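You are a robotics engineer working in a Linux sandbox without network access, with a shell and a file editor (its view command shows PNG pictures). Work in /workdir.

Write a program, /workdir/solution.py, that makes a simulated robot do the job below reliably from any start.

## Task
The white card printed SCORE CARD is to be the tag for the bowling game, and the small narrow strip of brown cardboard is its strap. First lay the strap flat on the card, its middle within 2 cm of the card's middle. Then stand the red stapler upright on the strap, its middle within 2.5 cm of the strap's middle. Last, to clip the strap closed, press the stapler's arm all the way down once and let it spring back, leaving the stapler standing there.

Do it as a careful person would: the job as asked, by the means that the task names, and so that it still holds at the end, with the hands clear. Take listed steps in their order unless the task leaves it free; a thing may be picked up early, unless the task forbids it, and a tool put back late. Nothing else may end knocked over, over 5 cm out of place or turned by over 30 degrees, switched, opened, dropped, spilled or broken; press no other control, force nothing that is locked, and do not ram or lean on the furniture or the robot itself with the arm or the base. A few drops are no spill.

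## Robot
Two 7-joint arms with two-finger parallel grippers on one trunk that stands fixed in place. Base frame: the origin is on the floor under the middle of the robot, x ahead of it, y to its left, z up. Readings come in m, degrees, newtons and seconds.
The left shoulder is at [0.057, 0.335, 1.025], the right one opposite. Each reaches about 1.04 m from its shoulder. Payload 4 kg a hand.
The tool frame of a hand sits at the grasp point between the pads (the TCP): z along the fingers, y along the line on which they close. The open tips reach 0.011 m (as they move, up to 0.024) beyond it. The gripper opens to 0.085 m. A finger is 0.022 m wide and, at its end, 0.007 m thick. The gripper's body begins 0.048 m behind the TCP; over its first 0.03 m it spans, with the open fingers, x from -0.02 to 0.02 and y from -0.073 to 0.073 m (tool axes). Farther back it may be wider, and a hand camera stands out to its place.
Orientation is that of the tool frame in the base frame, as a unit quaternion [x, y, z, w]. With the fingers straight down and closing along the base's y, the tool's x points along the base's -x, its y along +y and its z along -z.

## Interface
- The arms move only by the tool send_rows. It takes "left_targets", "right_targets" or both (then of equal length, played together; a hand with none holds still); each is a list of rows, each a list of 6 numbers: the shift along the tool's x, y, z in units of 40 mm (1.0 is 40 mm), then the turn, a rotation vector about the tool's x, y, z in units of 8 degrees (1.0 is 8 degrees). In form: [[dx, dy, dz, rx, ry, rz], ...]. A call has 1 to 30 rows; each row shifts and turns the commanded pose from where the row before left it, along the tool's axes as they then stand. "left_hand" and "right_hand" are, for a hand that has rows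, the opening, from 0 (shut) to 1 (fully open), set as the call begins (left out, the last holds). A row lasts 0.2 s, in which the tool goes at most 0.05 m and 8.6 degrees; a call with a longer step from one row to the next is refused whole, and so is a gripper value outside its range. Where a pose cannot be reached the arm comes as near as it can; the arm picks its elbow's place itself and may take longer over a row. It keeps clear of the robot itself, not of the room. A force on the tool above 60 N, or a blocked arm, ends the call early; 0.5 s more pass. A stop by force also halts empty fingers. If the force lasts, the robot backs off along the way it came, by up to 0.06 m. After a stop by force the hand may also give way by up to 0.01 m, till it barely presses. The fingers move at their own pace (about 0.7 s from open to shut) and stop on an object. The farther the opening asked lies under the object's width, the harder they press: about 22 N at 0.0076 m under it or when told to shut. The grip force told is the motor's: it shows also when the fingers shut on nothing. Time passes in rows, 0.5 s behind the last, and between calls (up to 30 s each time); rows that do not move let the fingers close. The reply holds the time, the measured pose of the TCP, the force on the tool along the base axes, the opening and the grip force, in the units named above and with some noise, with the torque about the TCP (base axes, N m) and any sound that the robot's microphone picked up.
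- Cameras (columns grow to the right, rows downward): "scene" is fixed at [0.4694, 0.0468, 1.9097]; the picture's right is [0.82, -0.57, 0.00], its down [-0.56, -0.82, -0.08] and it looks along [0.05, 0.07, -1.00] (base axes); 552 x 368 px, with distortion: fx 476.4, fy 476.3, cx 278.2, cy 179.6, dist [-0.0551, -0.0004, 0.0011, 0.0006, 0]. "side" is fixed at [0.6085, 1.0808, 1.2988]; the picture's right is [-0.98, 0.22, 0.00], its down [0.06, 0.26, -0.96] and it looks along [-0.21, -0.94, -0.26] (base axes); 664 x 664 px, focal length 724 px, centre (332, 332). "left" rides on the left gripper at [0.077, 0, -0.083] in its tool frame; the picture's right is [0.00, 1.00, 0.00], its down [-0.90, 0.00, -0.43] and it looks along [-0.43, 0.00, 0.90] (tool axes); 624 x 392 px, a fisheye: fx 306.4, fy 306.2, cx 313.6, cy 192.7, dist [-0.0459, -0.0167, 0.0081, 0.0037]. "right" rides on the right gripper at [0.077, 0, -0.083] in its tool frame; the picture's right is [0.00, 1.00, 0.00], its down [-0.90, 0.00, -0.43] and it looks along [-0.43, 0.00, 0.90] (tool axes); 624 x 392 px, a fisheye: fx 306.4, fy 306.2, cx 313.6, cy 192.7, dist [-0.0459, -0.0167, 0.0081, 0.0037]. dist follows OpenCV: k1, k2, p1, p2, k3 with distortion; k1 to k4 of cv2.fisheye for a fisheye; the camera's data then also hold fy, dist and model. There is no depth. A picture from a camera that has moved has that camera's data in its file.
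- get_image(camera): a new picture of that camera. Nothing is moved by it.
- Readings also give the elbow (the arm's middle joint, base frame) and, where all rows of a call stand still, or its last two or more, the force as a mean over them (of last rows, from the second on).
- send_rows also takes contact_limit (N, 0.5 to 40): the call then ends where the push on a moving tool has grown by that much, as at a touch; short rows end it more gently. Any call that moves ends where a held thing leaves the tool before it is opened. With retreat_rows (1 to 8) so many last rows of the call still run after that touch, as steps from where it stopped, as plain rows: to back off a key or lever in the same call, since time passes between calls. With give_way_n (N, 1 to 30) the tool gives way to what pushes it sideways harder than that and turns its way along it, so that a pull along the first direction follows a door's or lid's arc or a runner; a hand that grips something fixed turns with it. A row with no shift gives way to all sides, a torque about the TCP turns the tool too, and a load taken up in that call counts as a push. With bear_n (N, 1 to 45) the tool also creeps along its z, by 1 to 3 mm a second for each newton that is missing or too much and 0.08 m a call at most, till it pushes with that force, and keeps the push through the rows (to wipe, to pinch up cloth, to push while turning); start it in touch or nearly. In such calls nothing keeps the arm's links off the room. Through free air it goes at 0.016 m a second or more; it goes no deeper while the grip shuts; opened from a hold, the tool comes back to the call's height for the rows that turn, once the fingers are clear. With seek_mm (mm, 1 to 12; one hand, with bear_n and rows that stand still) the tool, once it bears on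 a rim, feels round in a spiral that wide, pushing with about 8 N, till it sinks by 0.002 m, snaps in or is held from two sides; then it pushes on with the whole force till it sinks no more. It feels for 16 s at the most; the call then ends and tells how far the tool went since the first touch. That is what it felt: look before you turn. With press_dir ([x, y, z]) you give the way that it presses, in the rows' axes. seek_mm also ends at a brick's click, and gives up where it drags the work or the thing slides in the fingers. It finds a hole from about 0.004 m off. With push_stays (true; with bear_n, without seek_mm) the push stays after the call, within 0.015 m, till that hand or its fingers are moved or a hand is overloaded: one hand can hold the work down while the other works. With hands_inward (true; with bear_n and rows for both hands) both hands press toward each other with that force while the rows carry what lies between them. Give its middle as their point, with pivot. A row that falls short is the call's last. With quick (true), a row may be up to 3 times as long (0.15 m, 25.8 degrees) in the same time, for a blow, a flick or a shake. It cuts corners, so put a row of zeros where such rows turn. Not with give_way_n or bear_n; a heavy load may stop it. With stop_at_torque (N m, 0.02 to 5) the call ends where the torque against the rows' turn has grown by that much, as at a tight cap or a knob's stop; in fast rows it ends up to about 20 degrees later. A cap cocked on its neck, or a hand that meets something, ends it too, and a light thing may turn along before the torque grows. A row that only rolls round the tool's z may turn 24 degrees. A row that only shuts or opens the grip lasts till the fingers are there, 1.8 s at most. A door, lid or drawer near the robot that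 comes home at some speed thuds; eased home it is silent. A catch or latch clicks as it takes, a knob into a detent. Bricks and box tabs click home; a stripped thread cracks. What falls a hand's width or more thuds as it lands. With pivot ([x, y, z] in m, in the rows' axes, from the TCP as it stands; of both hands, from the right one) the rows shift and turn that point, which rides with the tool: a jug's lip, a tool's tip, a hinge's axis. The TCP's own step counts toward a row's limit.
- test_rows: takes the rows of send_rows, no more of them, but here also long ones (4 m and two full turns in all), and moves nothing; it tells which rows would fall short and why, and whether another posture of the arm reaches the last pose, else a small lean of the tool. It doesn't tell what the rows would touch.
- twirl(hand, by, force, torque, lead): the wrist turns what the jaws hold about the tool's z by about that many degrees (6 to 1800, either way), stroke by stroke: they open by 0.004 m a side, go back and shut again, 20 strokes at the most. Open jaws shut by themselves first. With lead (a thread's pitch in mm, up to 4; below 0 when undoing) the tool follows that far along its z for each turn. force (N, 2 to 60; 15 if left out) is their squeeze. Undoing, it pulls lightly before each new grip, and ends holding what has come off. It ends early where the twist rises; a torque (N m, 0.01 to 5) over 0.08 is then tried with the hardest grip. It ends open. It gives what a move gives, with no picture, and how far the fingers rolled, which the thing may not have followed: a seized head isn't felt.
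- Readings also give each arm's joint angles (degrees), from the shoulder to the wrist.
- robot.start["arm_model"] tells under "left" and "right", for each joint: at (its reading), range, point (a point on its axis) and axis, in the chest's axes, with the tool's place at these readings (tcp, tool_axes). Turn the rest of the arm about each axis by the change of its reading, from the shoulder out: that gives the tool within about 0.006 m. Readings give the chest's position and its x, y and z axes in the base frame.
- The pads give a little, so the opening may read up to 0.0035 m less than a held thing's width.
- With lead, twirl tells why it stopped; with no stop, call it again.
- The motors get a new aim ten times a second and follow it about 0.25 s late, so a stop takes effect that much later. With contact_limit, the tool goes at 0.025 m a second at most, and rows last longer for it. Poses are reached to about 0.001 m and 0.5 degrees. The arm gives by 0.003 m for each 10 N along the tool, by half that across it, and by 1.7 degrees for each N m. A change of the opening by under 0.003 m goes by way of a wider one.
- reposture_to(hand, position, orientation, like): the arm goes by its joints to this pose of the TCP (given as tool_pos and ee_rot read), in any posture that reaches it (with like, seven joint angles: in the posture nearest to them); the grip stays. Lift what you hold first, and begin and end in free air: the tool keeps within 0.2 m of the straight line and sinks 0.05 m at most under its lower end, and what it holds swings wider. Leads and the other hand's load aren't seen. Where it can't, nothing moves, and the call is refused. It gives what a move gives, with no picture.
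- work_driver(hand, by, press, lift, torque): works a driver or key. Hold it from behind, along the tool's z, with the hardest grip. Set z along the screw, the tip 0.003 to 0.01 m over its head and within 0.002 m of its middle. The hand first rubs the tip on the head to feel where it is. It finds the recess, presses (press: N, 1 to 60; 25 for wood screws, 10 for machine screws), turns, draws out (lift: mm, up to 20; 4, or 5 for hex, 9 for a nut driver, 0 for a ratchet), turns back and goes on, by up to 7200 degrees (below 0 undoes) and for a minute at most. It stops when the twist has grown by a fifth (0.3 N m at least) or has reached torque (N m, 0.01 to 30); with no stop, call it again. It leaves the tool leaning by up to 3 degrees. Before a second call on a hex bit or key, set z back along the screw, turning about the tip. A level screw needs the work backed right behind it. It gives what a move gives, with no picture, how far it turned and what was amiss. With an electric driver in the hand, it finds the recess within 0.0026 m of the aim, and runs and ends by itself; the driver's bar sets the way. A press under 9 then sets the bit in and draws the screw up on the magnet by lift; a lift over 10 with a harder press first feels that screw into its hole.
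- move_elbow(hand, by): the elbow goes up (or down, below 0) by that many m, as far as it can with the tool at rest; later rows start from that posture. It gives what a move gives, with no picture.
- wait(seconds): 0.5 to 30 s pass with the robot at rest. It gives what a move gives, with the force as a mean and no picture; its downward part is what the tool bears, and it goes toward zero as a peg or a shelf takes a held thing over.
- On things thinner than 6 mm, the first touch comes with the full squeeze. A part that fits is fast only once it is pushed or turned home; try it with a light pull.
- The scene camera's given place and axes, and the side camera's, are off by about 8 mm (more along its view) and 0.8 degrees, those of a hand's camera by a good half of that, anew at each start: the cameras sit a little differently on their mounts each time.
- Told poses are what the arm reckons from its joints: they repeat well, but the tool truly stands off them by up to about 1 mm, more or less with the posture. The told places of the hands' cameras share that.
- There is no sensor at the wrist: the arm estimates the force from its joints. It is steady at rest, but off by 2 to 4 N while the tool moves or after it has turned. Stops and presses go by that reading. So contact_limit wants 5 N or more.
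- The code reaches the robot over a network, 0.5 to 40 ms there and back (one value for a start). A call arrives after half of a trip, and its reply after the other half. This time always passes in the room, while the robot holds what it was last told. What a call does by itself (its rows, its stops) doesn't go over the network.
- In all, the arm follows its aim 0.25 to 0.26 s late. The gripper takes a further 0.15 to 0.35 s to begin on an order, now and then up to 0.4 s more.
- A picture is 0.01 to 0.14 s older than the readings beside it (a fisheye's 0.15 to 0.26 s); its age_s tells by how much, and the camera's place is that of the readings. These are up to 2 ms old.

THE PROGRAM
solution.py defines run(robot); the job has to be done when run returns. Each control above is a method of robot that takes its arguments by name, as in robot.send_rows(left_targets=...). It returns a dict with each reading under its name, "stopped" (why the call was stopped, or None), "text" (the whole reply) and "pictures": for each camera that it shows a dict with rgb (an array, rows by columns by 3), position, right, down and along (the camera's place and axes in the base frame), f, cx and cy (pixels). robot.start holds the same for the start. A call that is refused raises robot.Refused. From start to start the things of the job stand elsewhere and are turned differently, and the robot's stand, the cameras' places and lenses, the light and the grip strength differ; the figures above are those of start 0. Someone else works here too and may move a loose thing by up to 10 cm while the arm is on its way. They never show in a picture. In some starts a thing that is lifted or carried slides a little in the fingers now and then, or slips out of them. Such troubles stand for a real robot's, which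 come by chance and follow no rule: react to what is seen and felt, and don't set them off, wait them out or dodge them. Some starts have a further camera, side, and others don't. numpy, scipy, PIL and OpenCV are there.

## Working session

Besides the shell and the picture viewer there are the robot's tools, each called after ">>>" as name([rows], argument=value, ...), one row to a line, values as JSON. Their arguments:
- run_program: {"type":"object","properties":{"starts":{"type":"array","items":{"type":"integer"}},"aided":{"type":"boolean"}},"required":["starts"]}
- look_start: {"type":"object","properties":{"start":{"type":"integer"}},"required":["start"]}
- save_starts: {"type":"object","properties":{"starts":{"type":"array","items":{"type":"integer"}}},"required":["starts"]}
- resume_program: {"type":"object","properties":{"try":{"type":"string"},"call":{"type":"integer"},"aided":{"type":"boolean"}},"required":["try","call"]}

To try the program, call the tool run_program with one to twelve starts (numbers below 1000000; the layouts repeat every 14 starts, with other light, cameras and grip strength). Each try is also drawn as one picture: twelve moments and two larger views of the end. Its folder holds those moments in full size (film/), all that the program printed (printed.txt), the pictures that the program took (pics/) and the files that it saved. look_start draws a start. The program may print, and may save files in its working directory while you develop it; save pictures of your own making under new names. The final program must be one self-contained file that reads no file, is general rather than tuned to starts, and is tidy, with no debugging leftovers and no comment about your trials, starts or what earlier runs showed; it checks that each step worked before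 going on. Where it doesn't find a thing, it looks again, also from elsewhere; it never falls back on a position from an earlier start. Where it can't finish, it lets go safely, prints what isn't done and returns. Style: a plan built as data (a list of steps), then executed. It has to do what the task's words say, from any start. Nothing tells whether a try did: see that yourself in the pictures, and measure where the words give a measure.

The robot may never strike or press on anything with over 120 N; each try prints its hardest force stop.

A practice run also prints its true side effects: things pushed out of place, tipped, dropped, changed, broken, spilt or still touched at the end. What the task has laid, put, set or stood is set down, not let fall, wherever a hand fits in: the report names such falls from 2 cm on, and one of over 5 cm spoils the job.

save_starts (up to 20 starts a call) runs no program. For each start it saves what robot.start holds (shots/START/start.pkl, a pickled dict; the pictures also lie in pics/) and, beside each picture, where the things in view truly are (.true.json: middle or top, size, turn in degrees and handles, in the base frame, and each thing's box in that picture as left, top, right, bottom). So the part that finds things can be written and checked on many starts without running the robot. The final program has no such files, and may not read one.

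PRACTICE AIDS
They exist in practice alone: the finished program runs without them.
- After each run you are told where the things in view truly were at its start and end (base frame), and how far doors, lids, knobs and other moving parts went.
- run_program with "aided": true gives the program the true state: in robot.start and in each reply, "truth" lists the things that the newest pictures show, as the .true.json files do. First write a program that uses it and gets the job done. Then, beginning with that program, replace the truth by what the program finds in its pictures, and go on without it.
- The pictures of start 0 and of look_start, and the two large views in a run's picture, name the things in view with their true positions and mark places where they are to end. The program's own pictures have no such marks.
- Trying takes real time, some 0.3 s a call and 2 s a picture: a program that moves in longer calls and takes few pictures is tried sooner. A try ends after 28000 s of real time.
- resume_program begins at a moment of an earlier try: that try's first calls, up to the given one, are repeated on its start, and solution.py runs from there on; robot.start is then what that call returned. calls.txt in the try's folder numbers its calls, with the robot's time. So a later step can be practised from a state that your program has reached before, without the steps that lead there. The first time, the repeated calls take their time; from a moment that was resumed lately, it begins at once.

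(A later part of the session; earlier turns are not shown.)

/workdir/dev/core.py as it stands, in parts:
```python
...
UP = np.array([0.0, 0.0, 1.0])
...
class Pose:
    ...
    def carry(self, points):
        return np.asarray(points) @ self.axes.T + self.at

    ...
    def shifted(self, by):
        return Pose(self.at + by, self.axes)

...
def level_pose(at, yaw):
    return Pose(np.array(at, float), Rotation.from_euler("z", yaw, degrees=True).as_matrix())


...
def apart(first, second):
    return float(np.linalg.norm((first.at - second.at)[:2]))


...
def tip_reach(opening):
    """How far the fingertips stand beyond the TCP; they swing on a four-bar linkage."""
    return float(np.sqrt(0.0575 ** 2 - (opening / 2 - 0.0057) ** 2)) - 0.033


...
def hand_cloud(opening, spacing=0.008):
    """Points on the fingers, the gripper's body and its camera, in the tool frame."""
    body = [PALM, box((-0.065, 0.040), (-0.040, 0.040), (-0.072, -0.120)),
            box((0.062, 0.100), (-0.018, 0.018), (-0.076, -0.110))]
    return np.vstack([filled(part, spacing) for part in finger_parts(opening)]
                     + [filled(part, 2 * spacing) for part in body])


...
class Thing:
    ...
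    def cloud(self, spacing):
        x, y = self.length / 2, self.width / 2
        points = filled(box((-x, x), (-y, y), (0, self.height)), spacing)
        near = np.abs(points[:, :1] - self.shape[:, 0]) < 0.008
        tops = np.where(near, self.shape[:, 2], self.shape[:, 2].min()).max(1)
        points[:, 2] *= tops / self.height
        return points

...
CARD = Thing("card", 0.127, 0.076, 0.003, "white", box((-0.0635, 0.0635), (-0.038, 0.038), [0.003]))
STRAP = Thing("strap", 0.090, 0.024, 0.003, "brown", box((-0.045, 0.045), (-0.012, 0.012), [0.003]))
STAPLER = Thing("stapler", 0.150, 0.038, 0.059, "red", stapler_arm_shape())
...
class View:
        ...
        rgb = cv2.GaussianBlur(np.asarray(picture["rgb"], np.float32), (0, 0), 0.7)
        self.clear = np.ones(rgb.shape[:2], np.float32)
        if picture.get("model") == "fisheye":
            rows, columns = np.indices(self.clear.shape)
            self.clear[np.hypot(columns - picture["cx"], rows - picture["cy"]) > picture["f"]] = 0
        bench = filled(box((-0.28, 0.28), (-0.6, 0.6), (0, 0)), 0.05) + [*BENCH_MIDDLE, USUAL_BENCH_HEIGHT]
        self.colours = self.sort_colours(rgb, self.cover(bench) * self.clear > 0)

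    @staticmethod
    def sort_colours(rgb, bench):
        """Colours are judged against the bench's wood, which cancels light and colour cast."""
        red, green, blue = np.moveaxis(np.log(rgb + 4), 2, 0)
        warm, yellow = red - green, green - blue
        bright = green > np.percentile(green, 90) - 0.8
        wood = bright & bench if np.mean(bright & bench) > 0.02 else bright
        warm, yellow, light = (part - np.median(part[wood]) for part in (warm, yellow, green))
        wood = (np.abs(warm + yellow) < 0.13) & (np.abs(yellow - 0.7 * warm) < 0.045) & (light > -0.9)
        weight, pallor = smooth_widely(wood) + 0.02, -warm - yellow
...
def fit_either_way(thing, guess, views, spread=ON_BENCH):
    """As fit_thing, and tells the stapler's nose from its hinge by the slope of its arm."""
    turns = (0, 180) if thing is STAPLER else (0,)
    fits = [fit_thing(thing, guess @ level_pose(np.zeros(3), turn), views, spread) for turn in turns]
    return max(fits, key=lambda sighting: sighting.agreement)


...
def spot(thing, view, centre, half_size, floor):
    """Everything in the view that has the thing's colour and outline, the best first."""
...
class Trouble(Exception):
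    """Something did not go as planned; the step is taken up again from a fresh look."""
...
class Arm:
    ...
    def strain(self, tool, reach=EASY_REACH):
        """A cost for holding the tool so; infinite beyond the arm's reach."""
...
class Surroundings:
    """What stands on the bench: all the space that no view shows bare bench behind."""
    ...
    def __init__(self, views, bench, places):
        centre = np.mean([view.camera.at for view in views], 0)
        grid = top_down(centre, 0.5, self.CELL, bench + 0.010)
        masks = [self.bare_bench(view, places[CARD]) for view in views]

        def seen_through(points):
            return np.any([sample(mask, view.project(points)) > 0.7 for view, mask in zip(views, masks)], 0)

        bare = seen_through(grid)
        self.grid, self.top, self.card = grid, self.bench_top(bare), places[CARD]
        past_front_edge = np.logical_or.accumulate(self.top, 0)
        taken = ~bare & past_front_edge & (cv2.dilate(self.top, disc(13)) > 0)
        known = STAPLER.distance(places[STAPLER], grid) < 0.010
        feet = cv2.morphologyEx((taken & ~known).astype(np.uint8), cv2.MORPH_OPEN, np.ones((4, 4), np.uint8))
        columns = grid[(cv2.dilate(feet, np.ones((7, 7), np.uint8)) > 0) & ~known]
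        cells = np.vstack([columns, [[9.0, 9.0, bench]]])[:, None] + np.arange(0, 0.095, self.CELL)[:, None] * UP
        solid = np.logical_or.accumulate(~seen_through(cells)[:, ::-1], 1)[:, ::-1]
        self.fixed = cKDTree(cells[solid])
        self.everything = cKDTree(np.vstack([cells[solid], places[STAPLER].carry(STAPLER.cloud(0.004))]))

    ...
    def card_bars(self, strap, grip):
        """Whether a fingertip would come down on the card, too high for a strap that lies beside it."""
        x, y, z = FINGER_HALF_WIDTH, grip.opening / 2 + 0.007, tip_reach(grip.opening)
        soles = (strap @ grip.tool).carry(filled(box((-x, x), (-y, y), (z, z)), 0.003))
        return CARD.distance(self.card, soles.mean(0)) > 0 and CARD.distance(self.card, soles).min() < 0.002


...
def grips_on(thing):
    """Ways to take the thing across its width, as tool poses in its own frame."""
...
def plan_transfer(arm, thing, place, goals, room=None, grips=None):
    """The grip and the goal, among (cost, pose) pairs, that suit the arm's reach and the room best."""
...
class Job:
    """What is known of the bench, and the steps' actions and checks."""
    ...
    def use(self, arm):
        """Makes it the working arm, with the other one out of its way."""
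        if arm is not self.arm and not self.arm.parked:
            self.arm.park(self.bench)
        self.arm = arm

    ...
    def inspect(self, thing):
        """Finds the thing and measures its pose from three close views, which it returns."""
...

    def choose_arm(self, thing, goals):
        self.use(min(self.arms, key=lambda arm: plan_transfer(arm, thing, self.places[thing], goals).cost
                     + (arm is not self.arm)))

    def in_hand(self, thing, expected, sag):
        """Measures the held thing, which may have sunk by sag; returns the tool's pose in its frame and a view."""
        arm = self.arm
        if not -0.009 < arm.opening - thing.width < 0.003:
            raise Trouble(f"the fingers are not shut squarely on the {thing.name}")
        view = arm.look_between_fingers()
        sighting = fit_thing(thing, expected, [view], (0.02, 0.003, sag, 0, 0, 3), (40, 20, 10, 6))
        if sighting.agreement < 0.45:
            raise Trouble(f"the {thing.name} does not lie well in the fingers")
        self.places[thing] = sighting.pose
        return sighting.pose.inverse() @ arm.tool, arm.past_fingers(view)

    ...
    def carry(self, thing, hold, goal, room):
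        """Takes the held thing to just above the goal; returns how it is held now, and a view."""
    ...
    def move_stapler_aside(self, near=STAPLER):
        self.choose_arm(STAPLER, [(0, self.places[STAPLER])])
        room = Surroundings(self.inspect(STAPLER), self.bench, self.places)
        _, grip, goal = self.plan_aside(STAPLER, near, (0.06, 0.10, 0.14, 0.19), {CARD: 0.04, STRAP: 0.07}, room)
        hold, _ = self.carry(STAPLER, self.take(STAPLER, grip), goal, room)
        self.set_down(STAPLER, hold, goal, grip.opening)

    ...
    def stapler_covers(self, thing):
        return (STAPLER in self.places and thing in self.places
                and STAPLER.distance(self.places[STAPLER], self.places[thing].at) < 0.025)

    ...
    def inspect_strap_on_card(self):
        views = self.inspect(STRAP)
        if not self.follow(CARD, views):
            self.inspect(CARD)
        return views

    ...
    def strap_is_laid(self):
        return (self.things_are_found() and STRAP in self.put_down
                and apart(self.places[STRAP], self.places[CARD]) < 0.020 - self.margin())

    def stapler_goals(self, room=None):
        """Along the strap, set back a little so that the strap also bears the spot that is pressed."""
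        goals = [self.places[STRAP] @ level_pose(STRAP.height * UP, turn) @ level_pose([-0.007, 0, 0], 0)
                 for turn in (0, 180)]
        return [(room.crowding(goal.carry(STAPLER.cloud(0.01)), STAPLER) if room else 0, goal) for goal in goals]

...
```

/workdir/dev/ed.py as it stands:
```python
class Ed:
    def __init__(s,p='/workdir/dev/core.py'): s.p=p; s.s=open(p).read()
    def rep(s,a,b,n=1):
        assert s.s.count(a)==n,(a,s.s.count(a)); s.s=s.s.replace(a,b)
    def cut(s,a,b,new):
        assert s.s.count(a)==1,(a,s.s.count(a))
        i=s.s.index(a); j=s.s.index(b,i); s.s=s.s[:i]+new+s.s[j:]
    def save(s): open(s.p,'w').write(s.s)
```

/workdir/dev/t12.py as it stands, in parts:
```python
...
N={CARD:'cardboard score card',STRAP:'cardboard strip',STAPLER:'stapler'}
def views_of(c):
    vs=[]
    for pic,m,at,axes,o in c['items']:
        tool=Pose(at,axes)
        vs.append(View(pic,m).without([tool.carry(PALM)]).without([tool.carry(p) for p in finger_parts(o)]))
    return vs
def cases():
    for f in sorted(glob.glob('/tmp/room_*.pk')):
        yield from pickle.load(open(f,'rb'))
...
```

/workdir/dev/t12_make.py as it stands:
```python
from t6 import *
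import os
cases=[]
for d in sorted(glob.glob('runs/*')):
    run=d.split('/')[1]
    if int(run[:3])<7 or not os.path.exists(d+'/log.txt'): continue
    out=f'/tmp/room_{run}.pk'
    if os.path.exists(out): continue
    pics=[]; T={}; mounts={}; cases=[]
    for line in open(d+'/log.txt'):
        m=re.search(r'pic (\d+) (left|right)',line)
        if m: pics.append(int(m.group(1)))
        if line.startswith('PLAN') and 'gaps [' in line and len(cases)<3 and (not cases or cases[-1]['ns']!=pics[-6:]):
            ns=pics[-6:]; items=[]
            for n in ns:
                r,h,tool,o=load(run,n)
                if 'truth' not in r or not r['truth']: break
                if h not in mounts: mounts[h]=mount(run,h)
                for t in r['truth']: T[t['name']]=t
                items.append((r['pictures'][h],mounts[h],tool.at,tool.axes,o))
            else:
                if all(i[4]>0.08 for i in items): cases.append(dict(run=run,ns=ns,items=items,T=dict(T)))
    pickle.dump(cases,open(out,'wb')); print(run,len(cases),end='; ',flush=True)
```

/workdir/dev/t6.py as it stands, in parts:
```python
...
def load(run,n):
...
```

```bash
cd /workdir && python dev/t12_make.py; python - <<'E'
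import sys; sys.path.insert(0,'dev')
from ed import Ed
e=Ed()
e.cut('    def gap(self, points, moving):','    def card_bars(','''    def gaps(self, points, moving):
        """The room round each of the points while that thing is being moved."""
        tree = self.fixed if moving is STAPLER else self.everything
        return np.minimum(tree.query(points, distance_upper_bound=self.AMPLE)[0], self.AMPLE)

    def gap(self, points, moving):
        return self.gaps(points, moving).min()

    def crowding(self, points, moving):
        """A cost that grows as the room round the points runs out, and on with each point that has none."""
        gaps = self.gaps(points, moving)
        return (max(0.016 - gaps.min(), 0) * 500) ** 2 + 2 * np.sum(gaps < self.CELL)

''')
e.save()
E
sed -n '/def crowding(self/,/def card_bars/p' dev/core.py
cat > dev/t16.py <<'E'
from t12 import *
class R: pass
for c in cases():
    if int(c['run'].split('start')[1])%14 not in (1,4,5,13): continue
    T=c['T']
    if not all(n in T for n in N.values()) or 'small enamel tin' not in T: continue
    places={k:level_pose([*T[n]['centre'][:2],T[n]['foot_top_z'][0]],T[n]['yaw']+180) for k,n in N.items()}
    if apart(places[STRAP],places[CARD])>0.02: continue
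    vs=views_of(c); room=Surroundings(vs,0.88,places)
    rb=R(); rb.start=pickle.load(open('shots/0/start.pkl','rb')); job=Job(rb); job.places=places
    out=[]
    for arm in job.arms:
        t=plan_transfer(arm,STAPLER,places[STAPLER],job.stapler_goals(room),room)
        if not t.grip: continue
        P=(places[STAPLER]@t.grip.tool).carry(hand_cloud(t.grip.opening,0.003)); cc=T['small enamel tin']['centre']
        r=np.linalg.norm(P[:,:2]-cc[:2],axis=1)-0.036; z=P[:,2]-0.955
        d=np.where((r>0)&(z>0),np.hypot(r,z),np.maximum(r,z)).min()
        tip=t.grip.tool.carry([0,0,tip_reach(t.grip.opening)])
        out.append(f'{arm.hand} cost {t.cost:.0f} along {tip[0]*1000:.0f} aside {tip[1]*1000:.0f} lean {180-t.grip.tool.tilt:.0f} open {t.grip.opening*1000:.0f} gap {room.gap(P,STAPLER)*1000:.0f} true {d*1000:.1f}')
    print(c['run'],c['ns'][0],' | '.join(out))
E
python dev/t16.py
```

```text
013_start20 3; 013_start28 3; 013_start30 3; 013_start38 2; 013_start40 3; 013_start43 2; 013_start45 3; 013_start46 2; 013_start47 2; 013_start48 2; 013_start51 2; 013_start69 3;     def crowding(self, points, moving):
        """A cost that grows as the room round the points runs out, and on with each point that has none."""
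        gaps = self.gaps(points, moving)
        return (max(0.016 - gaps.min(), 0) * 500) ** 2 + 2 * np.sum(gaps < self.CELL)

    def card_bars(self, strap, grip):
007_start1 13 left cost 151 along -30 aside 0 lean 51 open 48 gap 1 true 4.5 | right cost 151 along -30 aside 0 lean 51 open 48 gap 1 true 4.5
008_start13 13 left cost 4 along 0 aside 0 lean 27 open 56 gap 23 true 36.4
008_start13 22 left cost 3 along 0 aside 0 lean 21 open 56 gap 30 true 71.9
008_start4 16 left cost 31 along -20 aside 0 lean 51 open 56 gap 30 true 97.0 | right cost 0 along 0 aside 0 lean 0 open 56 gap 16 true 50.6
008_start5 13 right cost 1 along 0 aside 0 lean 8 open 56 gap 15 true 42.1
008_start5 21 right cost 1 along 0 aside 0 lean 8 open 56 gap 27 true 60.4
009_start19 29 right cost 1 along 0 aside 0 lean 8 open 56 gap 15 true 42.1
009_start27 29 left cost 4 along 0 aside 0 lean 27 open 56 gap 26 true 36.4
011_start29 29 left cost 140 along -30 aside 3 lean 51 open 49 gap 1 true 6.9 | right cost 142 along -30 aside 3 lean 51 open 49 gap 1 true 6.9
011_start55 29 left cost 4 along 0 aside 0 lean 27 open 56 gap 29 true 36.4
012_start32 25 left cost 31 along -20 aside 0 lean 51 open 56 gap 30 true 97.0 | right cost 0 along 0 aside 0 lean 0 open 56 gap 21 true 50.6
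012_start33 15 right cost 1 along 0 aside 0 lean 8 open 56 gap 16 true 42.1
013_start43 15 left cost 138 along -30 aside 3 lean 51 open 49 gap 0 true 6.9 | right cost 138 along -30 aside 3 lean 51 open 49 gap 0 true 6.9
013_start46 18 left cost 31 along -20 aside 0 lean 51 open 56 gap 30 true 97.0 | right cost 0 along 0 aside 0 lean 0 open 56 gap 30 true 50.6
013_start47 15 right cost 1 along 0 aside 0 lean 8 open 56 gap 30 true 42.1
013_start69 15 left cost 4 along 0 aside 0 lean 27 open 56 gap 30 true 36.4
013_start69 26 left cost 3 along 0 aside 0 lean 21 open 56 gap 30 true 82.9
```

```bash
cd /workdir && cat > dev/t17.py <<'E'
from t12 import *
class R: pass
ims=[]
for c in cases():
    if (c['run'],c['ns'][0]) not in (('007_start1',13),('011_start29',29),('013_start43',15)): continue
    T=c['T']
    places={k:level_pose([*T[n]['centre'][:2],T[n]['foot_top_z'][0]],T[n]['yaw']+180) for k,n in N.items()}
    vs=views_of(c); room=Surroundings(vs,0.88,places); cc=T['small enamel tin']['centre']
    im=np.zeros((500,500,3),np.uint8); o=np.array([0.62,-0.24]); px=lambda p:tuple(((np.array(p[:2])-o)[::-1]*2000).round().astype(int).tolist())
    pts=room.everything.data
    for p in pts[np.argsort(pts[:,2])]: cv2.circle(im,px(p),4,(0,int(np.clip((p[2]-.88)/.095*255,0,255)),255),-1)
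    cv2.circle(im,px(cc),72,(255,0,0),2); ims.append(im)
    rb=R(); rb.start=pickle.load(open('shots/0/start.pkl','rb')); job=Job(rb); job.places=places
cv2.imwrite('/tmp/a.png',np.hstack(ims))
res=[]
for arm in job.arms:
  for g in grips_on(STAPLER):
    tool=places[STAPLER]@g.tool
    if np.isinf(arm.strain(tool.shifted(0.073*UP))): continue
    P=tool.carry(hand_cloud(g.opening,0.003))
    r=np.linalg.norm(P[:,:2]-cc[:2],axis=1)-0.036; z=P[:,2]-0.955
    d=np.where((r>0)&(z>0),np.hypot(r,z),np.maximum(r,z)).min()
    tip=g.tool.carry([0,0,tip_reach(g.opening)])
    res.append((g.cost+(max(0.016-d,0)*500)**2,f'{arm.hand} cost {g.cost:.0f} along {tip[0]*1000:.0f} aside {tip[1]*1000:.0f} lean {180-g.tool.tilt:.0f} open {g.opening*1000:.0f} crowd {room.crowding(tool.carry(hand_cloud(g.opening)),STAPLER):.0f} true {d*1000:.1f}'))
for r in sorted(res)[:8]+[r for r in sorted(res) if 'left' in r[1]][:4]: print(r)
E
python dev/t17.py
```

```text
(np.float64(45.51080368952886), 'right cost 17 along 30 aside 0 lean 21 open 48 crowd 76 true 5.3')
(np.float64(48.36515785438617), 'right cost 19 along 30 aside -3 lean 21 open 49 crowd 78 true 5.2')
(np.float64(50.52476346623844), 'right cost 14 along 30 aside 0 lean 21 open 56 crowd 76 true 3.9')
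(np.float64(51.35721454755116), 'left cost 30 along -30 aside 3 lean 51 open 49 crowd 108 true 6.9')
(np.float64(51.35721454755116), 'right cost 30 along -30 aside 3 lean 51 open 49 crowd 108 true 6.9')
(np.float64(58.26902835897549), 'left cost 28 along -30 aside 3 lean 45 open 49 crowd 124 true 4.9')
(np.float64(58.26902835897549), 'right cost 28 along -30 aside 3 lean 45 open 49 crowd 124 true 4.9')
(np.float64(60.79652070929613), 'right cost 15 along 20 aside 3 lean 21 open 49 crowd 85 true 2.5')
(np.float64(51.35721454755116), 'left cost 30 along -30 aside 3 lean 51 open 49 crowd 108 true 6.9')
(np.float64(58.26902835897549), 'left cost 28 along -30 aside 3 lean 45 open 49 crowd 124 true 4.9')
(np.float64(61.495691985735526), 'left cost 28 along -30 aside 0 lean 51 open 48 crowd 123 true 4.5')
(np.float64(67.98239343878551), 'left cost 26 along -20 aside 3 lean 51 open 49 crowd 165 true 3.1')
```

View /tmp/a.png

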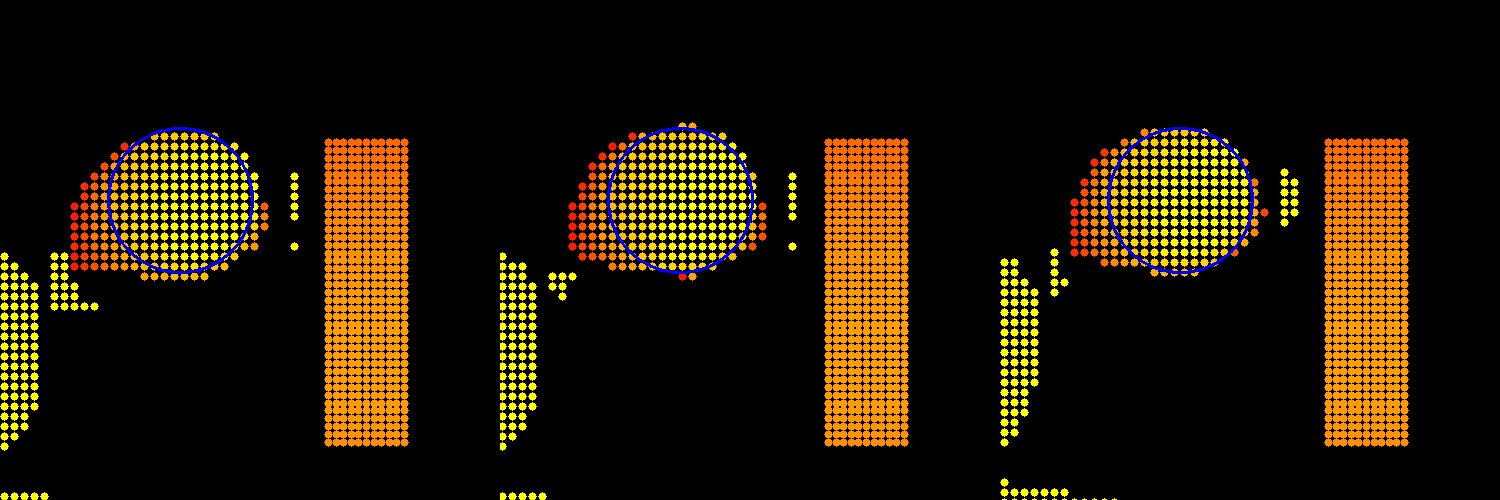

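```bash
cd /workdir && python - <<'E'
import sys; sys.path.insert(0,'dev')
from ed import Ed
e=Ed()
e.cut('        columns = grid[(cv2.dilate(feet','    @staticmethod\n    def bare_bench','''        columns = (cv2.dilate(feet, np.ones((7, 7), np.uint8)) > 0) & ~known
        columns[0, 0] = True
        levels = np.arange(0, 0.095, self.CELL)
        cells = grid[columns][:, None] + levels[:, None] * UP
        heights = np.full(bare.shape, -1.0)
        heights[columns] = np.where(seen_through(cells), -1.0, levels).max(1)
        heights = cv2.morphologyEx(heights, cv2.MORPH_OPEN, np.ones((3, 3), np.uint8))
        solid = cells[levels <= heights[columns][:, None]]
        self.fixed = cKDTree(solid)
        self.everything = cKDTree(np.vstack([solid, places[STAPLER].carry(STAPLER.cloud(0.004))]))

''')
e.rep('''        columns[0, 0] = True
''','''        columns[0, 0] = True  # so that there is a column to look at on an empty bench too
''')
e.cut('    def choose_arm(self','    def in_hand(','''    def choose_arm(self, thing, goals, room=None):
        """Takes the arm that suits the transfer best; tells whether that meant a change of arms."""
        before, reluctance = self.arm, 10 if room else 1
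        self.use(min(self.arms, key=lambda arm: (plan_transfer(arm, thing, self.places[thing], goals, room).cost
                                                 + reluctance * (arm is not before), arm is not before)))
        return self.arm is not before

''')
e.save()
E
python dev/t16.py | grep -E "start(1|29|43) "; python dev/t17.py; python dev/t12.py | tail -8; grep -H "PLAN.*stapler.*gaps \[" runs/*_start1/log.txt runs/*_start29/log.txt | cut -c1-200; python -c "
from scipy.spatial import cKDTree; import numpy as np
print(cKDTree(np.zeros((0,3))).query(np.zeros((2,3)),distance_upper_bound=0.03))"
```

```text
007_start1 13 left cost 81 along -30 aside 3 lean 51 open 49 gap 4 true 6.9 | right cost 81 along -30 aside 3 lean 51 open 49 gap 4 true 6.9
011_start29 29 left cost 66 along -30 aside 3 lean 51 open 49 gap 5 true 6.9 | right cost 68 along -30 aside 3 lean 51 open 49 gap 5 true 6.9
013_start43 15 left cost 53 along -30 aside 3 lean 51 open 49 gap 6 true 6.9 | right cost 53 along -30 aside 3 lean 51 open 49 gap 6 true 6.9
(np.float64(45.51080368952886), 'right cost 17 along 30 aside 0 lean 21 open 48 crowd 49 true 5.3')
(np.float64(48.36515785438617), 'right cost 19 along 30 aside -3 lean 21 open 49 crowd 66 true 5.2')
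(np.float64(50.52476346623844), 'right cost 14 along 30 aside 0 lean 21 open 56 crowd 48 true 3.9')
(np.float64(51.35721454755116), 'left cost 30 along -30 aside 3 lean 51 open 49 crowd 22 true 6.9')
(np.float64(51.35721454755116), 'right cost 30 along -30 aside 3 lean 51 open 49 crowd 22 true 6.9')
(np.float64(58.26902835897549), 'left cost 28 along -30 aside 3 lean 45 open 49 crowd 29 true 4.9')
(np.float64(58.26902835897549), 'right cost 28 along -30 aside 3 lean 45 open 49 crowd 29 true 4.9')
(np.float64(60.79652070929613), 'right cost 15 along 20 aside 3 lean 21 open 49 crowd 71 true 2.5')
(np.float64(51.35721454755116), 'left cost 30 along -30 aside 3 lean 51 open 49 crowd 22 true 6.9')
(np.float64(58.26902835897549), 'left cost 28 along -30 aside 3 lean 45 open 49 crowd 29 true 4.9')
(np.float64(61.495691985735526), 'left cost 28 along -30 aside 0 lean 51 open 48 crowd 30 true 4.5')
(np.float64(67.98239343878551), 'left cost 26 along -20 aside 3 lean 51 open 49 crowd 48 true 3.1')
('009_start27', [29, 30, 31, 32, 33, 34]) {'tin': 7}
('012_start39', [4, 5, 6, 7, 8, 9]) {'tin': 7}
('007_start1', [13, 14, 15, 16, 17, 18]) {'tin': 6}
('008_start5', [21, 22, 23, 24, 25, 26]) {'tin': 6, 'mug': 3}
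('012_start26', [15, 16, 17, 18, 19, 20]) {'tin': 5}
('008_start6', [21, 22, 23, 24, 25, 26]) {'tin': 5}
('012_start31', [25, 26, 27, 28, 29, 30]) {'tin': 5}
143 [ 2.92941431  3.6932775   4.64749238  6.89302093 20.18727229]
runs/007_start1/log.txt:PLAN left stapler cost 4.6 grip [-10.9   0.   22.8] yaw 0.0 tilt 147.0 0.055999999999999994 goal [703.2 151.3 886.4] yaw 4.1 tilt 0.0 gaps [20.0, 20.0] 0.1s
runs/011_start29/log.txt:PLAN left stapler cost 51.1 grip [-45.1   3.   22.9] yaw -0.0 tilt 135.0 0.049 goal [699.2 150.9 886.2] yaw -7.2 tilt 0.0 gaps [np.float64(6.3), np.float64(16.0)] 0.1s
(array([inf, inf]), array([0, 0]))
```

```bash
cd /workdir && python - <<'E'
import sys; sys.path.insert(0,'dev')
from ed import Ed
e=Ed()
e.rep('''    def in_hand(self''','''    def survey_with_best_arm(self, thing, goals, survey):
        """Surveys with the arm that reaches best, and anew with the other if the room suits that one better."""
        self.choose_arm(thing, goals())
        room = survey()
        return survey() if self.choose_arm(thing, goals(room), room) else room

    def in_hand(self''')
e.cut('    def lay_strap(self):','        place = self.places[STRAP]\n        grips','''    def survey_for_strap(self):
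        views = self.inspect(CARD) + self.inspect(STRAP)
        for view in views[::3]:
            found = spot(STAPLER, view, view.camera.at, 0.24, self.bench)
            if found and found[0].in_view > 0.6 and found[0].agreement > 0.75:
                self.places[STAPLER] = fit_either_way(STAPLER, found[0].pose, views).pose
        return Surroundings(views, self.bench, self.places)

    def lay_strap(self):
        if self.stapler_covers(CARD) or self.stapler_covers(STRAP):
            self.move_stapler_aside()
        room = self.survey_with_best_arm(STRAP, self.strap_goals, self.survey_for_strap)
''')
e.cut('    def stand_stapler(self):','        transfer = plan_transfer(self.arm, STAPLER','''    def survey_for_stapler(self):
        views = self.inspect_strap_on_card()
        if not self.strap_is_laid():
            raise Trouble("the strap is no longer on the card's middle")
        return Surroundings(views + self.inspect(STAPLER), self.bench, self.places)

    def stand_stapler(self):
        if self.stapler_covers(STRAP):
            self.move_stapler_aside()
        room = self.survey_with_best_arm(STAPLER, self.stapler_goals, self.survey_for_stapler)
''')
e.save()
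E
cat dev/core.py dev/harness.py > solution.py && python -c "import solution"; python -m pyflakes dev/core.py 2>&1 | head -3
```

```text
python3.13: No module named pyflakes
```

>>> run_program(starts=[43,15,57,71,85,49,53,50], aided=true)

```text
start 43: the program ran to its end; ended at 157 s after 111 calls; force stops 0; side effects: none; picture: runs/014_start43/film.png
truly, at the start (base frame, m): cardboard strip middle [0.49, 0.08, 0.882], turned 180.0 degrees; cardboard score card middle [0.706, 0.153, 0.882], turned 148.0 degrees; stapler middle [0.766, -0.057, 0.896], turned 180.0 degrees; stapler arm middle [0.765, -0.057, 0.921], turned to -0.0 degrees (shut 0.0, open 9.0); cardboard template middle [0.573, 0.3, 0.882], turned -90.0 degrees; lid middle [0.72, -0.15, 0.953], turned -90.0 degrees; small enamel tin middle [0.72, -0.15, 0.915], turned -90.0 degrees; cardboard sign middle [0.55, -0.45, 0.882], turned -90.0 degrees; vice jaw middle [0.435, 0.62, 0.95], slid to -0.0 (shut 0.0, open 0.08)
truly, at the end (base frame, m): cardboard strip middle [0.708, 0.154, 0.885], turned -175.0 degrees; cardboard score card middle [0.706, 0.152, 0.881], turned 148.0 degrees; stapler middle [0.699, 0.154, 0.902], turned -175.0 degrees; stapler arm middle [0.697, 0.154, 0.927], turned to -0.0 degrees (shut 0.0, open 9.0); vice jaw middle [0.435, 0.62, 0.95], slid to -0.0 (shut 0.0, open 0.08); vice screw bar middle [0.36, 0.62, 0.926], turned to -0.0 degrees (shut 0.0, open 200.0); cardboard sign middle [0.55, -0.45, 0.882], turned -90.0 degrees; cardboard template middle [0.573, 0.3, 0.882], turned -90.0 degrees; art brush middle [0.55, -0.6, 0.886], turned -90.0 degrees; cardboard snippet middle [0.617, 0.571, 0.882], turned -40.0 degrees; cardboard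 snippet middle [0.639, 0.539, 0.882], turned -110.0 degrees; cardboard snippet middle [0.66, 0.569, 0.882], turned 180.0 degrees
truly, parts that move: stapler arm turns from 0 (shut) to 9 (open) degrees: -0 at the start, -0 to 9 on the way, -0 at the end; vice jaw slides from 0 (shut) to 80 (open) mm: -0 at the start, -0 to -0 on the way, -0 at the end; vice screw bar turns from 0 (shut) to 200 (open) degrees: -0 at the start, -0 to -0 on the way, -0 at the end; timer dial turns from 0 (shut) to 355 (open) degrees: 0 at the start, 0 to 0 on the way, 0 at the end; bottom left small parts cabinet drawer slides from 0 (shut) to 125 (open) mm: 0 at the start, 0 to 0 on the way, 0 at the end
The job is done.

start 15: the program ran to its end; ended at 192 s after 139 calls; force stops 0; side effects: none; picture: runs/014_start15/film.png
truly, at the start (base frame, m): cardboard strip middle [0.49, 0.08, 0.882], turned 180.0 degrees; cardboard score card middle [0.706, 0.153, 0.882], turned 148.0 degrees; stapler middle [0.766, -0.057, 0.896], turned 180.0 degrees; stapler arm middle [0.765, -0.057, 0.921], turned to -0.0 degrees (shut 0.0, open 9.0); cardboard template middle [0.573, 0.3, 0.882], turned -90.0 degrees; lid middle [0.72, -0.15, 0.953], turned -90.0 degrees; small enamel tin middle [0.72, -0.15, 0.915], turned -90.0 degrees; cardboard sign middle [0.55, -0.45, 0.882], turned -90.0 degrees; mug middle [0.79, -0.3, 0.927], turned -90.0 degrees
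truly, at the end (base frame, m): cardboard strip middle [0.707, 0.153, 0.885], turned -176.0 degrees; cardboard score card middle [0.706, 0.152, 0.881], turned 148.0 degrees; stapler middle [0.7, 0.155, 0.902], turned -175.0 degrees; stapler arm middle [0.699, 0.154, 0.927], turned to -0.0 degrees (shut 0.0, open 9.0); vice jaw middle [0.435, 0.62, 0.95], slid to -0.0 (shut 0.0, open 0.08); vice screw bar middle [0.36, 0.62, 0.926], turned to -0.0 degrees (shut 0.0, open 200.0); cardboard sign middle [0.55, -0.45, 0.882], turned -90.0 degrees; cardboard template middle [0.573, 0.3, 0.882], turned -90.0 degrees; art brush middle [0.55, -0.6, 0.886], turned -90.0 degrees; cardboard snippet middle [0.639, 0.539, 0.882], turned -110.0 degrees; cardboard snippet middle [0.66, 0.569, 0.882], turned 180.0 degrees
truly, parts that move: stapler arm turns from 0 (shut) to 9 (open) degrees: -0 at the start, -0 to 9 on the way, -0 at the end; vice jaw slides from 0 (shut) to 80 (open) mm: -0 at the start, -0 to -0 on the way, -0 at the end; vice screw bar turns from 0 (shut) to 200 (open) degrees: -0 at the start, -0 to -0 on the way, -0 at the end; timer dial turns from 0 (shut) to 355 (open) degrees: 0 at the start, 0 to 0 on the way, 0 at the end
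While trying to stand the stapler on the strap: the stapler slid in the fingers
The job is done.

start 57: the program ran to its end; ended at 158 s after 111 calls; force stops 0; side effects: none; picture: runs/014_start57/film.png
truly, at the start (base frame, m): cardboard strip middle [0.49, 0.08, 0.882], turned 180.0 degrees; cardboard score card middle [0.706, 0.153, 0.882], turned 148.0 degrees; stapler middle [0.766, -0.057, 0.896], turned 180.0 degrees; stapler arm middle [0.765, -0.057, 0.921], turned to -0.0 degrees (shut 0.0, open 9.0); cardboard template middle [0.573, 0.3, 0.882], turned -90.0 degrees; lid middle [0.72, -0.15, 0.953], turned -90.0 degrees; cardboard sign middle [0.55, -0.45, 0.882], turned -90.0 degrees; small enamel tin middle [0.72, -0.15, 0.915], turned -90.0 degrees; mug middle [0.79, -0.3, 0.927], turned -90.0 degrees; vice jaw middle [0.435, 0.62, 0.95], slid to -0.0 (shut 0.0, open 0.08); vice screw bar middle [0.36, 0.62, 0.926], turned to -0.0 degrees (shut 0.0, open 200.0)
truly, at the end (base frame, m): cardboard strip middle [0.708, 0.153, 0.885], turned -176.0 degrees; cardboard score card middle [0.706, 0.153, 0.881], turned 148.0 degrees; stapler middle [0.702, 0.152, 0.902], turned -176.0 degrees; stapler arm middle [0.7, 0.152, 0.927], turned to -0.0 degrees (shut 0.0, open 9.0); vice jaw middle [0.435, 0.62, 0.95], slid to -0.0 (shut 0.0, open 0.08); cardboard sign middle [0.55, -0.45, 0.882], turned -90.0 degrees; cardboard template middle [0.573, 0.3, 0.882], turned -90.0 degrees; art brush middle [0.55, -0.6, 0.886], turned -90.0 degrees; cardboard snippet middle [0.639, 0.539, 0.882], turned -110.0 degrees; cardboard snippet middle [0.66, 0.569, 0.882], turned 180.0 degrees
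truly, parts that move: stapler arm turns from 0 (shut) to 9 (open) degrees: -0 at the start, -0 to 9 on the way, -0 at the end; vice jaw slides from 0 (shut) to 80 (open) mm: -0 at the start, -0 to -0 on the way, -0 at the end; vice screw bar turns from 0 (shut) to 200 (open) degrees: -0 at the start, -0 to -0 on the way, -0 at the end; timer dial turns from 0 (shut) to 355 (open) degrees: 0 at the start, 0 to 0 on the way, 0 at the end; bottom left small parts cabinet drawer slides from 0 (shut) to 125 (open) mm: 0 at the start, 0 to 0 on the way, 0 at the end; bottom middle small parts cabinet drawer slides from 0 (shut) to 125 (open) mm: 0 at the start, 0 to 0 on the way, 0 at the end
The job is done.

start 71: the program ran to its end; ended at 160 s after 111 calls; force stops 0; side effects: none; picture: runs/014_start71/film.png
truly, at the start (base frame, m): cardboard strip middle [0.49, 0.08, 0.882], turned 180.0 degrees; cardboard score card middle [0.706, 0.153, 0.882], turned 148.0 degrees; stapler middle [0.766, -0.057, 0.896], turned 180.0 degrees; stapler arm middle [0.765, -0.057, 0.921], turned to -0.0 degrees (shut 0.0, open 9.0); lid middle [0.72, -0.15, 0.953], turned -90.0 degrees; small enamel tin middle [0.72, -0.15, 0.915], turned -90.0 degrees; cardboard sign middle [0.55, -0.45, 0.882], turned -90.0 degrees; cardboard template middle [0.573, 0.3, 0.882], turned -90.0 degrees; mug middle [0.79, -0.3, 0.927], turned -90.0 degrees
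truly, at the end (base frame, m): cardboard strip middle [0.708, 0.153, 0.885], turned -176.0 degrees; cardboard score card middle [0.706, 0.153, 0.881], turned 148.0 degrees; stapler middle [0.701, 0.154, 0.902], turned -175.0 degrees; stapler arm middle [0.7, 0.154, 0.927], turned to -0.0 degrees (shut 0.0, open 9.0); vice jaw middle [0.435, 0.62, 0.95], slid to -0.0 (shut 0.0, open 0.08); vice screw bar middle [0.36, 0.62, 0.926], turned to -0.0 degrees (shut 0.0, open 200.0); cardboard sign middle [0.55, -0.45, 0.882], turned -90.0 degrees; cardboard template middle [0.573, 0.3, 0.882], turned -90.0 degrees; art brush middle [0.55, -0.6, 0.886], turned -90.0 degrees; cardboard snippet middle [0.617, 0.571, 0.882], turned -40.0 degrees; cardboard snippet middle [0.639, 0.539, 0.882], turned -110.0 degrees; cardboard snippet middle [0.66, 0.569, 0.882], turned 180.0 degrees
truly, parts that move: stapler arm turns from 0 (shut) to 9 (open) degrees: -0 at the start, -0 to 9 on the way, -0 at the end; vice jaw slides from 0 (shut) to 80 (open) mm: -0 at the start, -0 to -0 on the way, -0 at the end; vice screw bar turns from 0 (shut) to 200 (open) degrees: -0 at the start, -0 to -0 on the way, -0 at the end; timer dial turns from 0 (shut) to 355 (open) degrees: 0 at the start, 0 to 0 on the way, 0 at the end
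The job is done.

start 85: the program ran to its end; ended at 160 s after 110 calls; force stops 0; side effects: none; picture: runs/014_start85/film.png
truly, at the start (base frame, m): cardboard strip middle [0.49, 0.08, 0.882], turned 180.0 degrees; cardboard score card middle [0.706, 0.153, 0.882], turned 148.0 degrees; stapler middle [0.766, -0.057, 0.896], turned 180.0 degrees; stapler arm middle [0.765, -0.057, 0.921], turned to -0.0 degrees (shut 0.0, open 9.0); cardboard template middle [0.573, 0.3, 0.882], turned -90.0 degrees; lid middle [0.72, -0.15, 0.953], turned -90.0 degrees; small enamel tin middle [0.72, -0.15, 0.915], turned -90.0 degrees; cardboard sign middle [0.55, -0.45, 0.882], turned -90.0 degrees; mug middle [0.79, -0.3, 0.927], turned -90.0 degrees
truly, at the end (base frame, m): cardboard strip middle [0.709, 0.152, 0.885], turned -176.0 degrees; cardboard score card middle [0.707, 0.152, 0.881], turned 148.0 degrees; stapler middle [0.701, 0.151, 0.902], turned -175.0 degrees; stapler arm middle [0.699, 0.151, 0.927], turned to -0.0 degrees (shut 0.0, open 9.0); vice jaw middle [0.435, 0.62, 0.95], slid to -0.0 (shut 0.0, open 0.08); vice screw bar middle [0.36, 0.62, 0.926], turned to -0.0 degrees (shut 0.0, open 200.0); cardboard sign middle [0.55, -0.45, 0.882], turned -90.0 degrees; cardboard template middle [0.573, 0.3, 0.882], turned -90.0 degrees; art brush middle [0.55, -0.6, 0.886], turned -90.0 degrees; cardboard snippet middle [0.639, 0.539, 0.882], turned -110.0 degrees; cardboard snippet middle [0.66, 0.569, 0.882], turned 180.0 degrees
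truly, parts that move: stapler arm turns from 0 (shut) to 9 (open) degrees: -0 at the start, -0 to 9 on the way, -0 at the end; vice jaw slides from 0 (shut) to 80 (open) mm: -0 at the start, -0 to -0 on the way, -0 at the end; vice screw bar turns from 0 (shut) to 200 (open) degrees: -0 at the start, -0 to -0 on the way, -0 at the end; timer dial turns from 0 (shut) to 355 (open) degrees: 0 at the start, 0 to 0 on the way, 0 at the end; bottom left small parts cabinet drawer slides from 0 (shut) to 125 (open) mm: 0 at the start, 0 to 0 on the way, 0 at the end
The job is done.

start 49: the program ran to its end; ended at 238 s after 169 calls; force stops 0; side effects: none; picture: runs/014_start49/film.png
truly, at the start (base frame, m): cardboard strip middle [0.709, 0.151, 0.882], turned 180.0 degrees; cardboard score card middle [0.614, -0.218, 0.882], turned -107.0 degrees; stapler middle [0.655, 0.087, 0.896], turned 180.0 degrees; stapler arm middle [0.654, 0.087, 0.921], turned to -0.0 degrees (shut 0.0, open 9.0); cardboard template middle [0.673, 0.25, 0.882], turned -90.0 degrees; vice screw bar middle [0.46, 0.57, 0.926], turned to -0.0 degrees (shut 0.0, open 200.0); vice jaw middle [0.535, 0.57, 0.95], slid to -0.0 (shut 0.0, open 0.08)
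truly, at the end (base frame, m): cardboard strip middle [0.614, -0.219, 0.885], turned 157.0 degrees; cardboard score card middle [0.614, -0.218, 0.881], turned -107.0 degrees; stapler middle [0.61, -0.216, 0.902], turned 156.0 degrees; stapler arm middle [0.609, -0.216, 0.927], turned to -0.0 degrees (shut 0.0, open 9.0); vice screw bar middle [0.46, 0.57, 0.926], turned to -0.0 degrees (shut 0.0, open 200.0); vice jaw middle [0.535, 0.57, 0.95], slid to -0.0 (shut 0.0, open 0.08); cardboard sign middle [0.65, -0.5, 0.882], turned -90.0 degrees; cardboard template middle [0.673, 0.25, 0.882], turned -90.0 degrees; cardboard snippet middle [0.717, 0.52, 0.882], turned -40.0 degrees; art brush middle [0.65, -0.65, 0.886], turned -90.0 degrees; cardboard snippet middle [0.739, 0.489, 0.882], turned -110.0 degrees
truly, parts that move: stapler arm turns from 0 (shut) to 9 (open) degrees: -0 at the start, -0 to 9 on the way, -0 at the end; vice screw bar turns from 0 (shut) to 200 (open) degrees: -0 at the start, -0 to -0 on the way, -0 at the end; vice jaw slides from 0 (shut) to 80 (open) mm: -0 at the start, -0 to -0 on the way, -0 at the end; right workbench drawer slides from 0 (shut) to 385 (open) mm: 0 at the start, 0 to 0 on the way, 0 at the end; left workbench drawer slides from 0 (shut) to 385 (open) mm: 0 at the start, 0 to 0 on the way, 0 at the end; timer dial turns from 0 (shut) to 355 (open) degrees: 0 at the start, 0 to 0 on the way, 0 at the end; desk fan speed dial turns from 0 (shut) to 120 (open) degrees: 0 at the start, 0 to 0 on the way, 0 at the end
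While trying to lay the strap on the card: the stapler is no longer where it was
While trying to stand the stapler on the strap: the stapler slid in the fingers
The job is done.

start 53: the program ran to its end; ended at 222 s after 162 calls; force stops 0; side effects: none; picture: runs/014_start53/film.png
truly, at the start (base frame, m): cardboard strip middle [0.586, 0.061, 0.882], turned 180.0 degrees; cardboard score card middle [0.611, -0.191, 0.882], turned -77.0 degrees; stapler middle [0.545, 0.129, 0.896], turned 180.0 degrees; stapler arm middle [0.544, 0.129, 0.921], turned to -0.0 degrees (shut 0.0, open 9.0); lid middle [0.77, -0.15, 0.953], turned -90.0 degrees; small enamel tin middle [0.77, -0.15, 0.915], turned -90.0 degrees; cardboard sign middle [0.6, -0.45, 0.882], turned -90.0 degrees
truly, at the end (base frame, m): cardboard strip middle [0.612, -0.192, 0.885], turned 138.0 degrees; cardboard score card middle [0.611, -0.191, 0.881], turned -77.0 degrees; stapler middle [0.609, -0.187, 0.902], turned 138.0 degrees; stapler arm middle [0.608, -0.186, 0.927], turned to -0.0 degrees (shut 0.0, open 9.0); vice jaw middle [0.485, 0.62, 0.95], slid to -0.0 (shut 0.0, open 0.08); vice screw bar middle [0.41, 0.62, 0.926], turned to -0.0 degrees (shut 0.0, open 200.0); cardboard sign middle [0.6, -0.45, 0.882], turned -90.0 degrees; cardboard template middle [0.623, 0.3, 0.882], turned -90.0 degrees; art brush middle [0.6, -0.6, 0.886], turned -90.0 degrees
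truly, parts that move: stapler arm turns from 0 (shut) to 9 (open) degrees: -0 at the start, -0 to 9 on the way, -0 at the end; vice jaw slides from 0 (shut) to 80 (open) mm: -0 at the start, -0 to -0 on the way, -0 at the end; vice screw bar turns from 0 (shut) to 200 (open) degrees: -0 at the start, -0 to -0 on the way, -0 at the end; right workbench drawer slides from 0 (shut) to 385 (open) mm: 0 at the start, 0 to 0 on the way, 0 at the end; desk fan speed dial turns from 0 (shut) to 120 (open) degrees: 0 at the start, 0 to 0 on the way, 0 at the end; desk fan vanes turns from 0 (shut) to 180 (open) degrees: 0 at the start, 0 to 0 on the way, 0 at the end; timer dial turns from 0 (shut) to 355 (open) degrees: 0 at the start, 0 to 0 on the way, 0 at the end; left workbench drawer slides from 0 (shut) to 385 (open) mm: 0 at the start, 0 to 0 on the way, 0 at the end
The job is done.

start 50: the program ran to its end; ended at 242 s after 178 calls; force stops 0; side effects: none; picture: runs/014_start50/film.png
truly, at the start (base frame, m): cardboard strip middle [0.548, 0.067, 0.882], turned 180.0 degrees; cardboard score card middle [0.744, 0.023, 0.882], turned -116.0 degrees; stapler middle [0.592, 0.003, 0.896], turned 180.0 degrees; stapler arm middle [0.591, 0.003, 0.921], turned to -0.0 degrees (shut 0.0, open 9.0); cardboard template middle [0.623, 0.25, 0.882], turned -90.0 degrees
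truly, at the end (base frame, m): cardboard strip middle [0.756, 0.026, 0.885], turned -175.0 degrees; cardboard score card middle [0.753, 0.027, 0.881], turned -116.0 degrees; stapler middle [0.749, 0.025, 0.902], turned -175.0 degrees; stapler arm middle [0.748, 0.025, 0.927], turned to -0.0 degrees (shut 0.0, open 9.0); cardboard sign middle [0.6, -0.5, 0.882], turned -90.0 degrees; cardboard template middle [0.623, 0.25, 0.882], turned -90.0 degrees; art brush middle [0.6, -0.65, 0.886], turned -90.0 degrees; cardboard snippet middle [0.71, 0.519, 0.882], turned 180.0 degrees
truly, parts that move: stapler arm turns from 0 (shut) to 9 (open) degrees: -0 at the start, -0 to 9 on the way, -0 at the end; vice jaw slides from 0 (shut) to 80 (open) mm: -0 at the start, -0 to -0 on the way, -0 at the end; vice screw bar turns from 0 (shut) to 200 (open) degrees: -0 at the start, -0 to -0 on the way, -0 at the end; left workbench drawer slides from 0 (shut) to 385 (open) mm: 0 at the start, 0 to 0 on the way, 0 at the end; right workbench drawer slides from 0 (shut) to 385 (open) mm: 0 at the start, 0 to 0 on the way, 0 at the end; timer dial turns from 0 (shut) to 355 (open) degrees: 0 at the start, 0 to 0 on the way, 0 at the end
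While trying to stand the stapler on the strap: the stapler slid in the fingers
The job is done.
```

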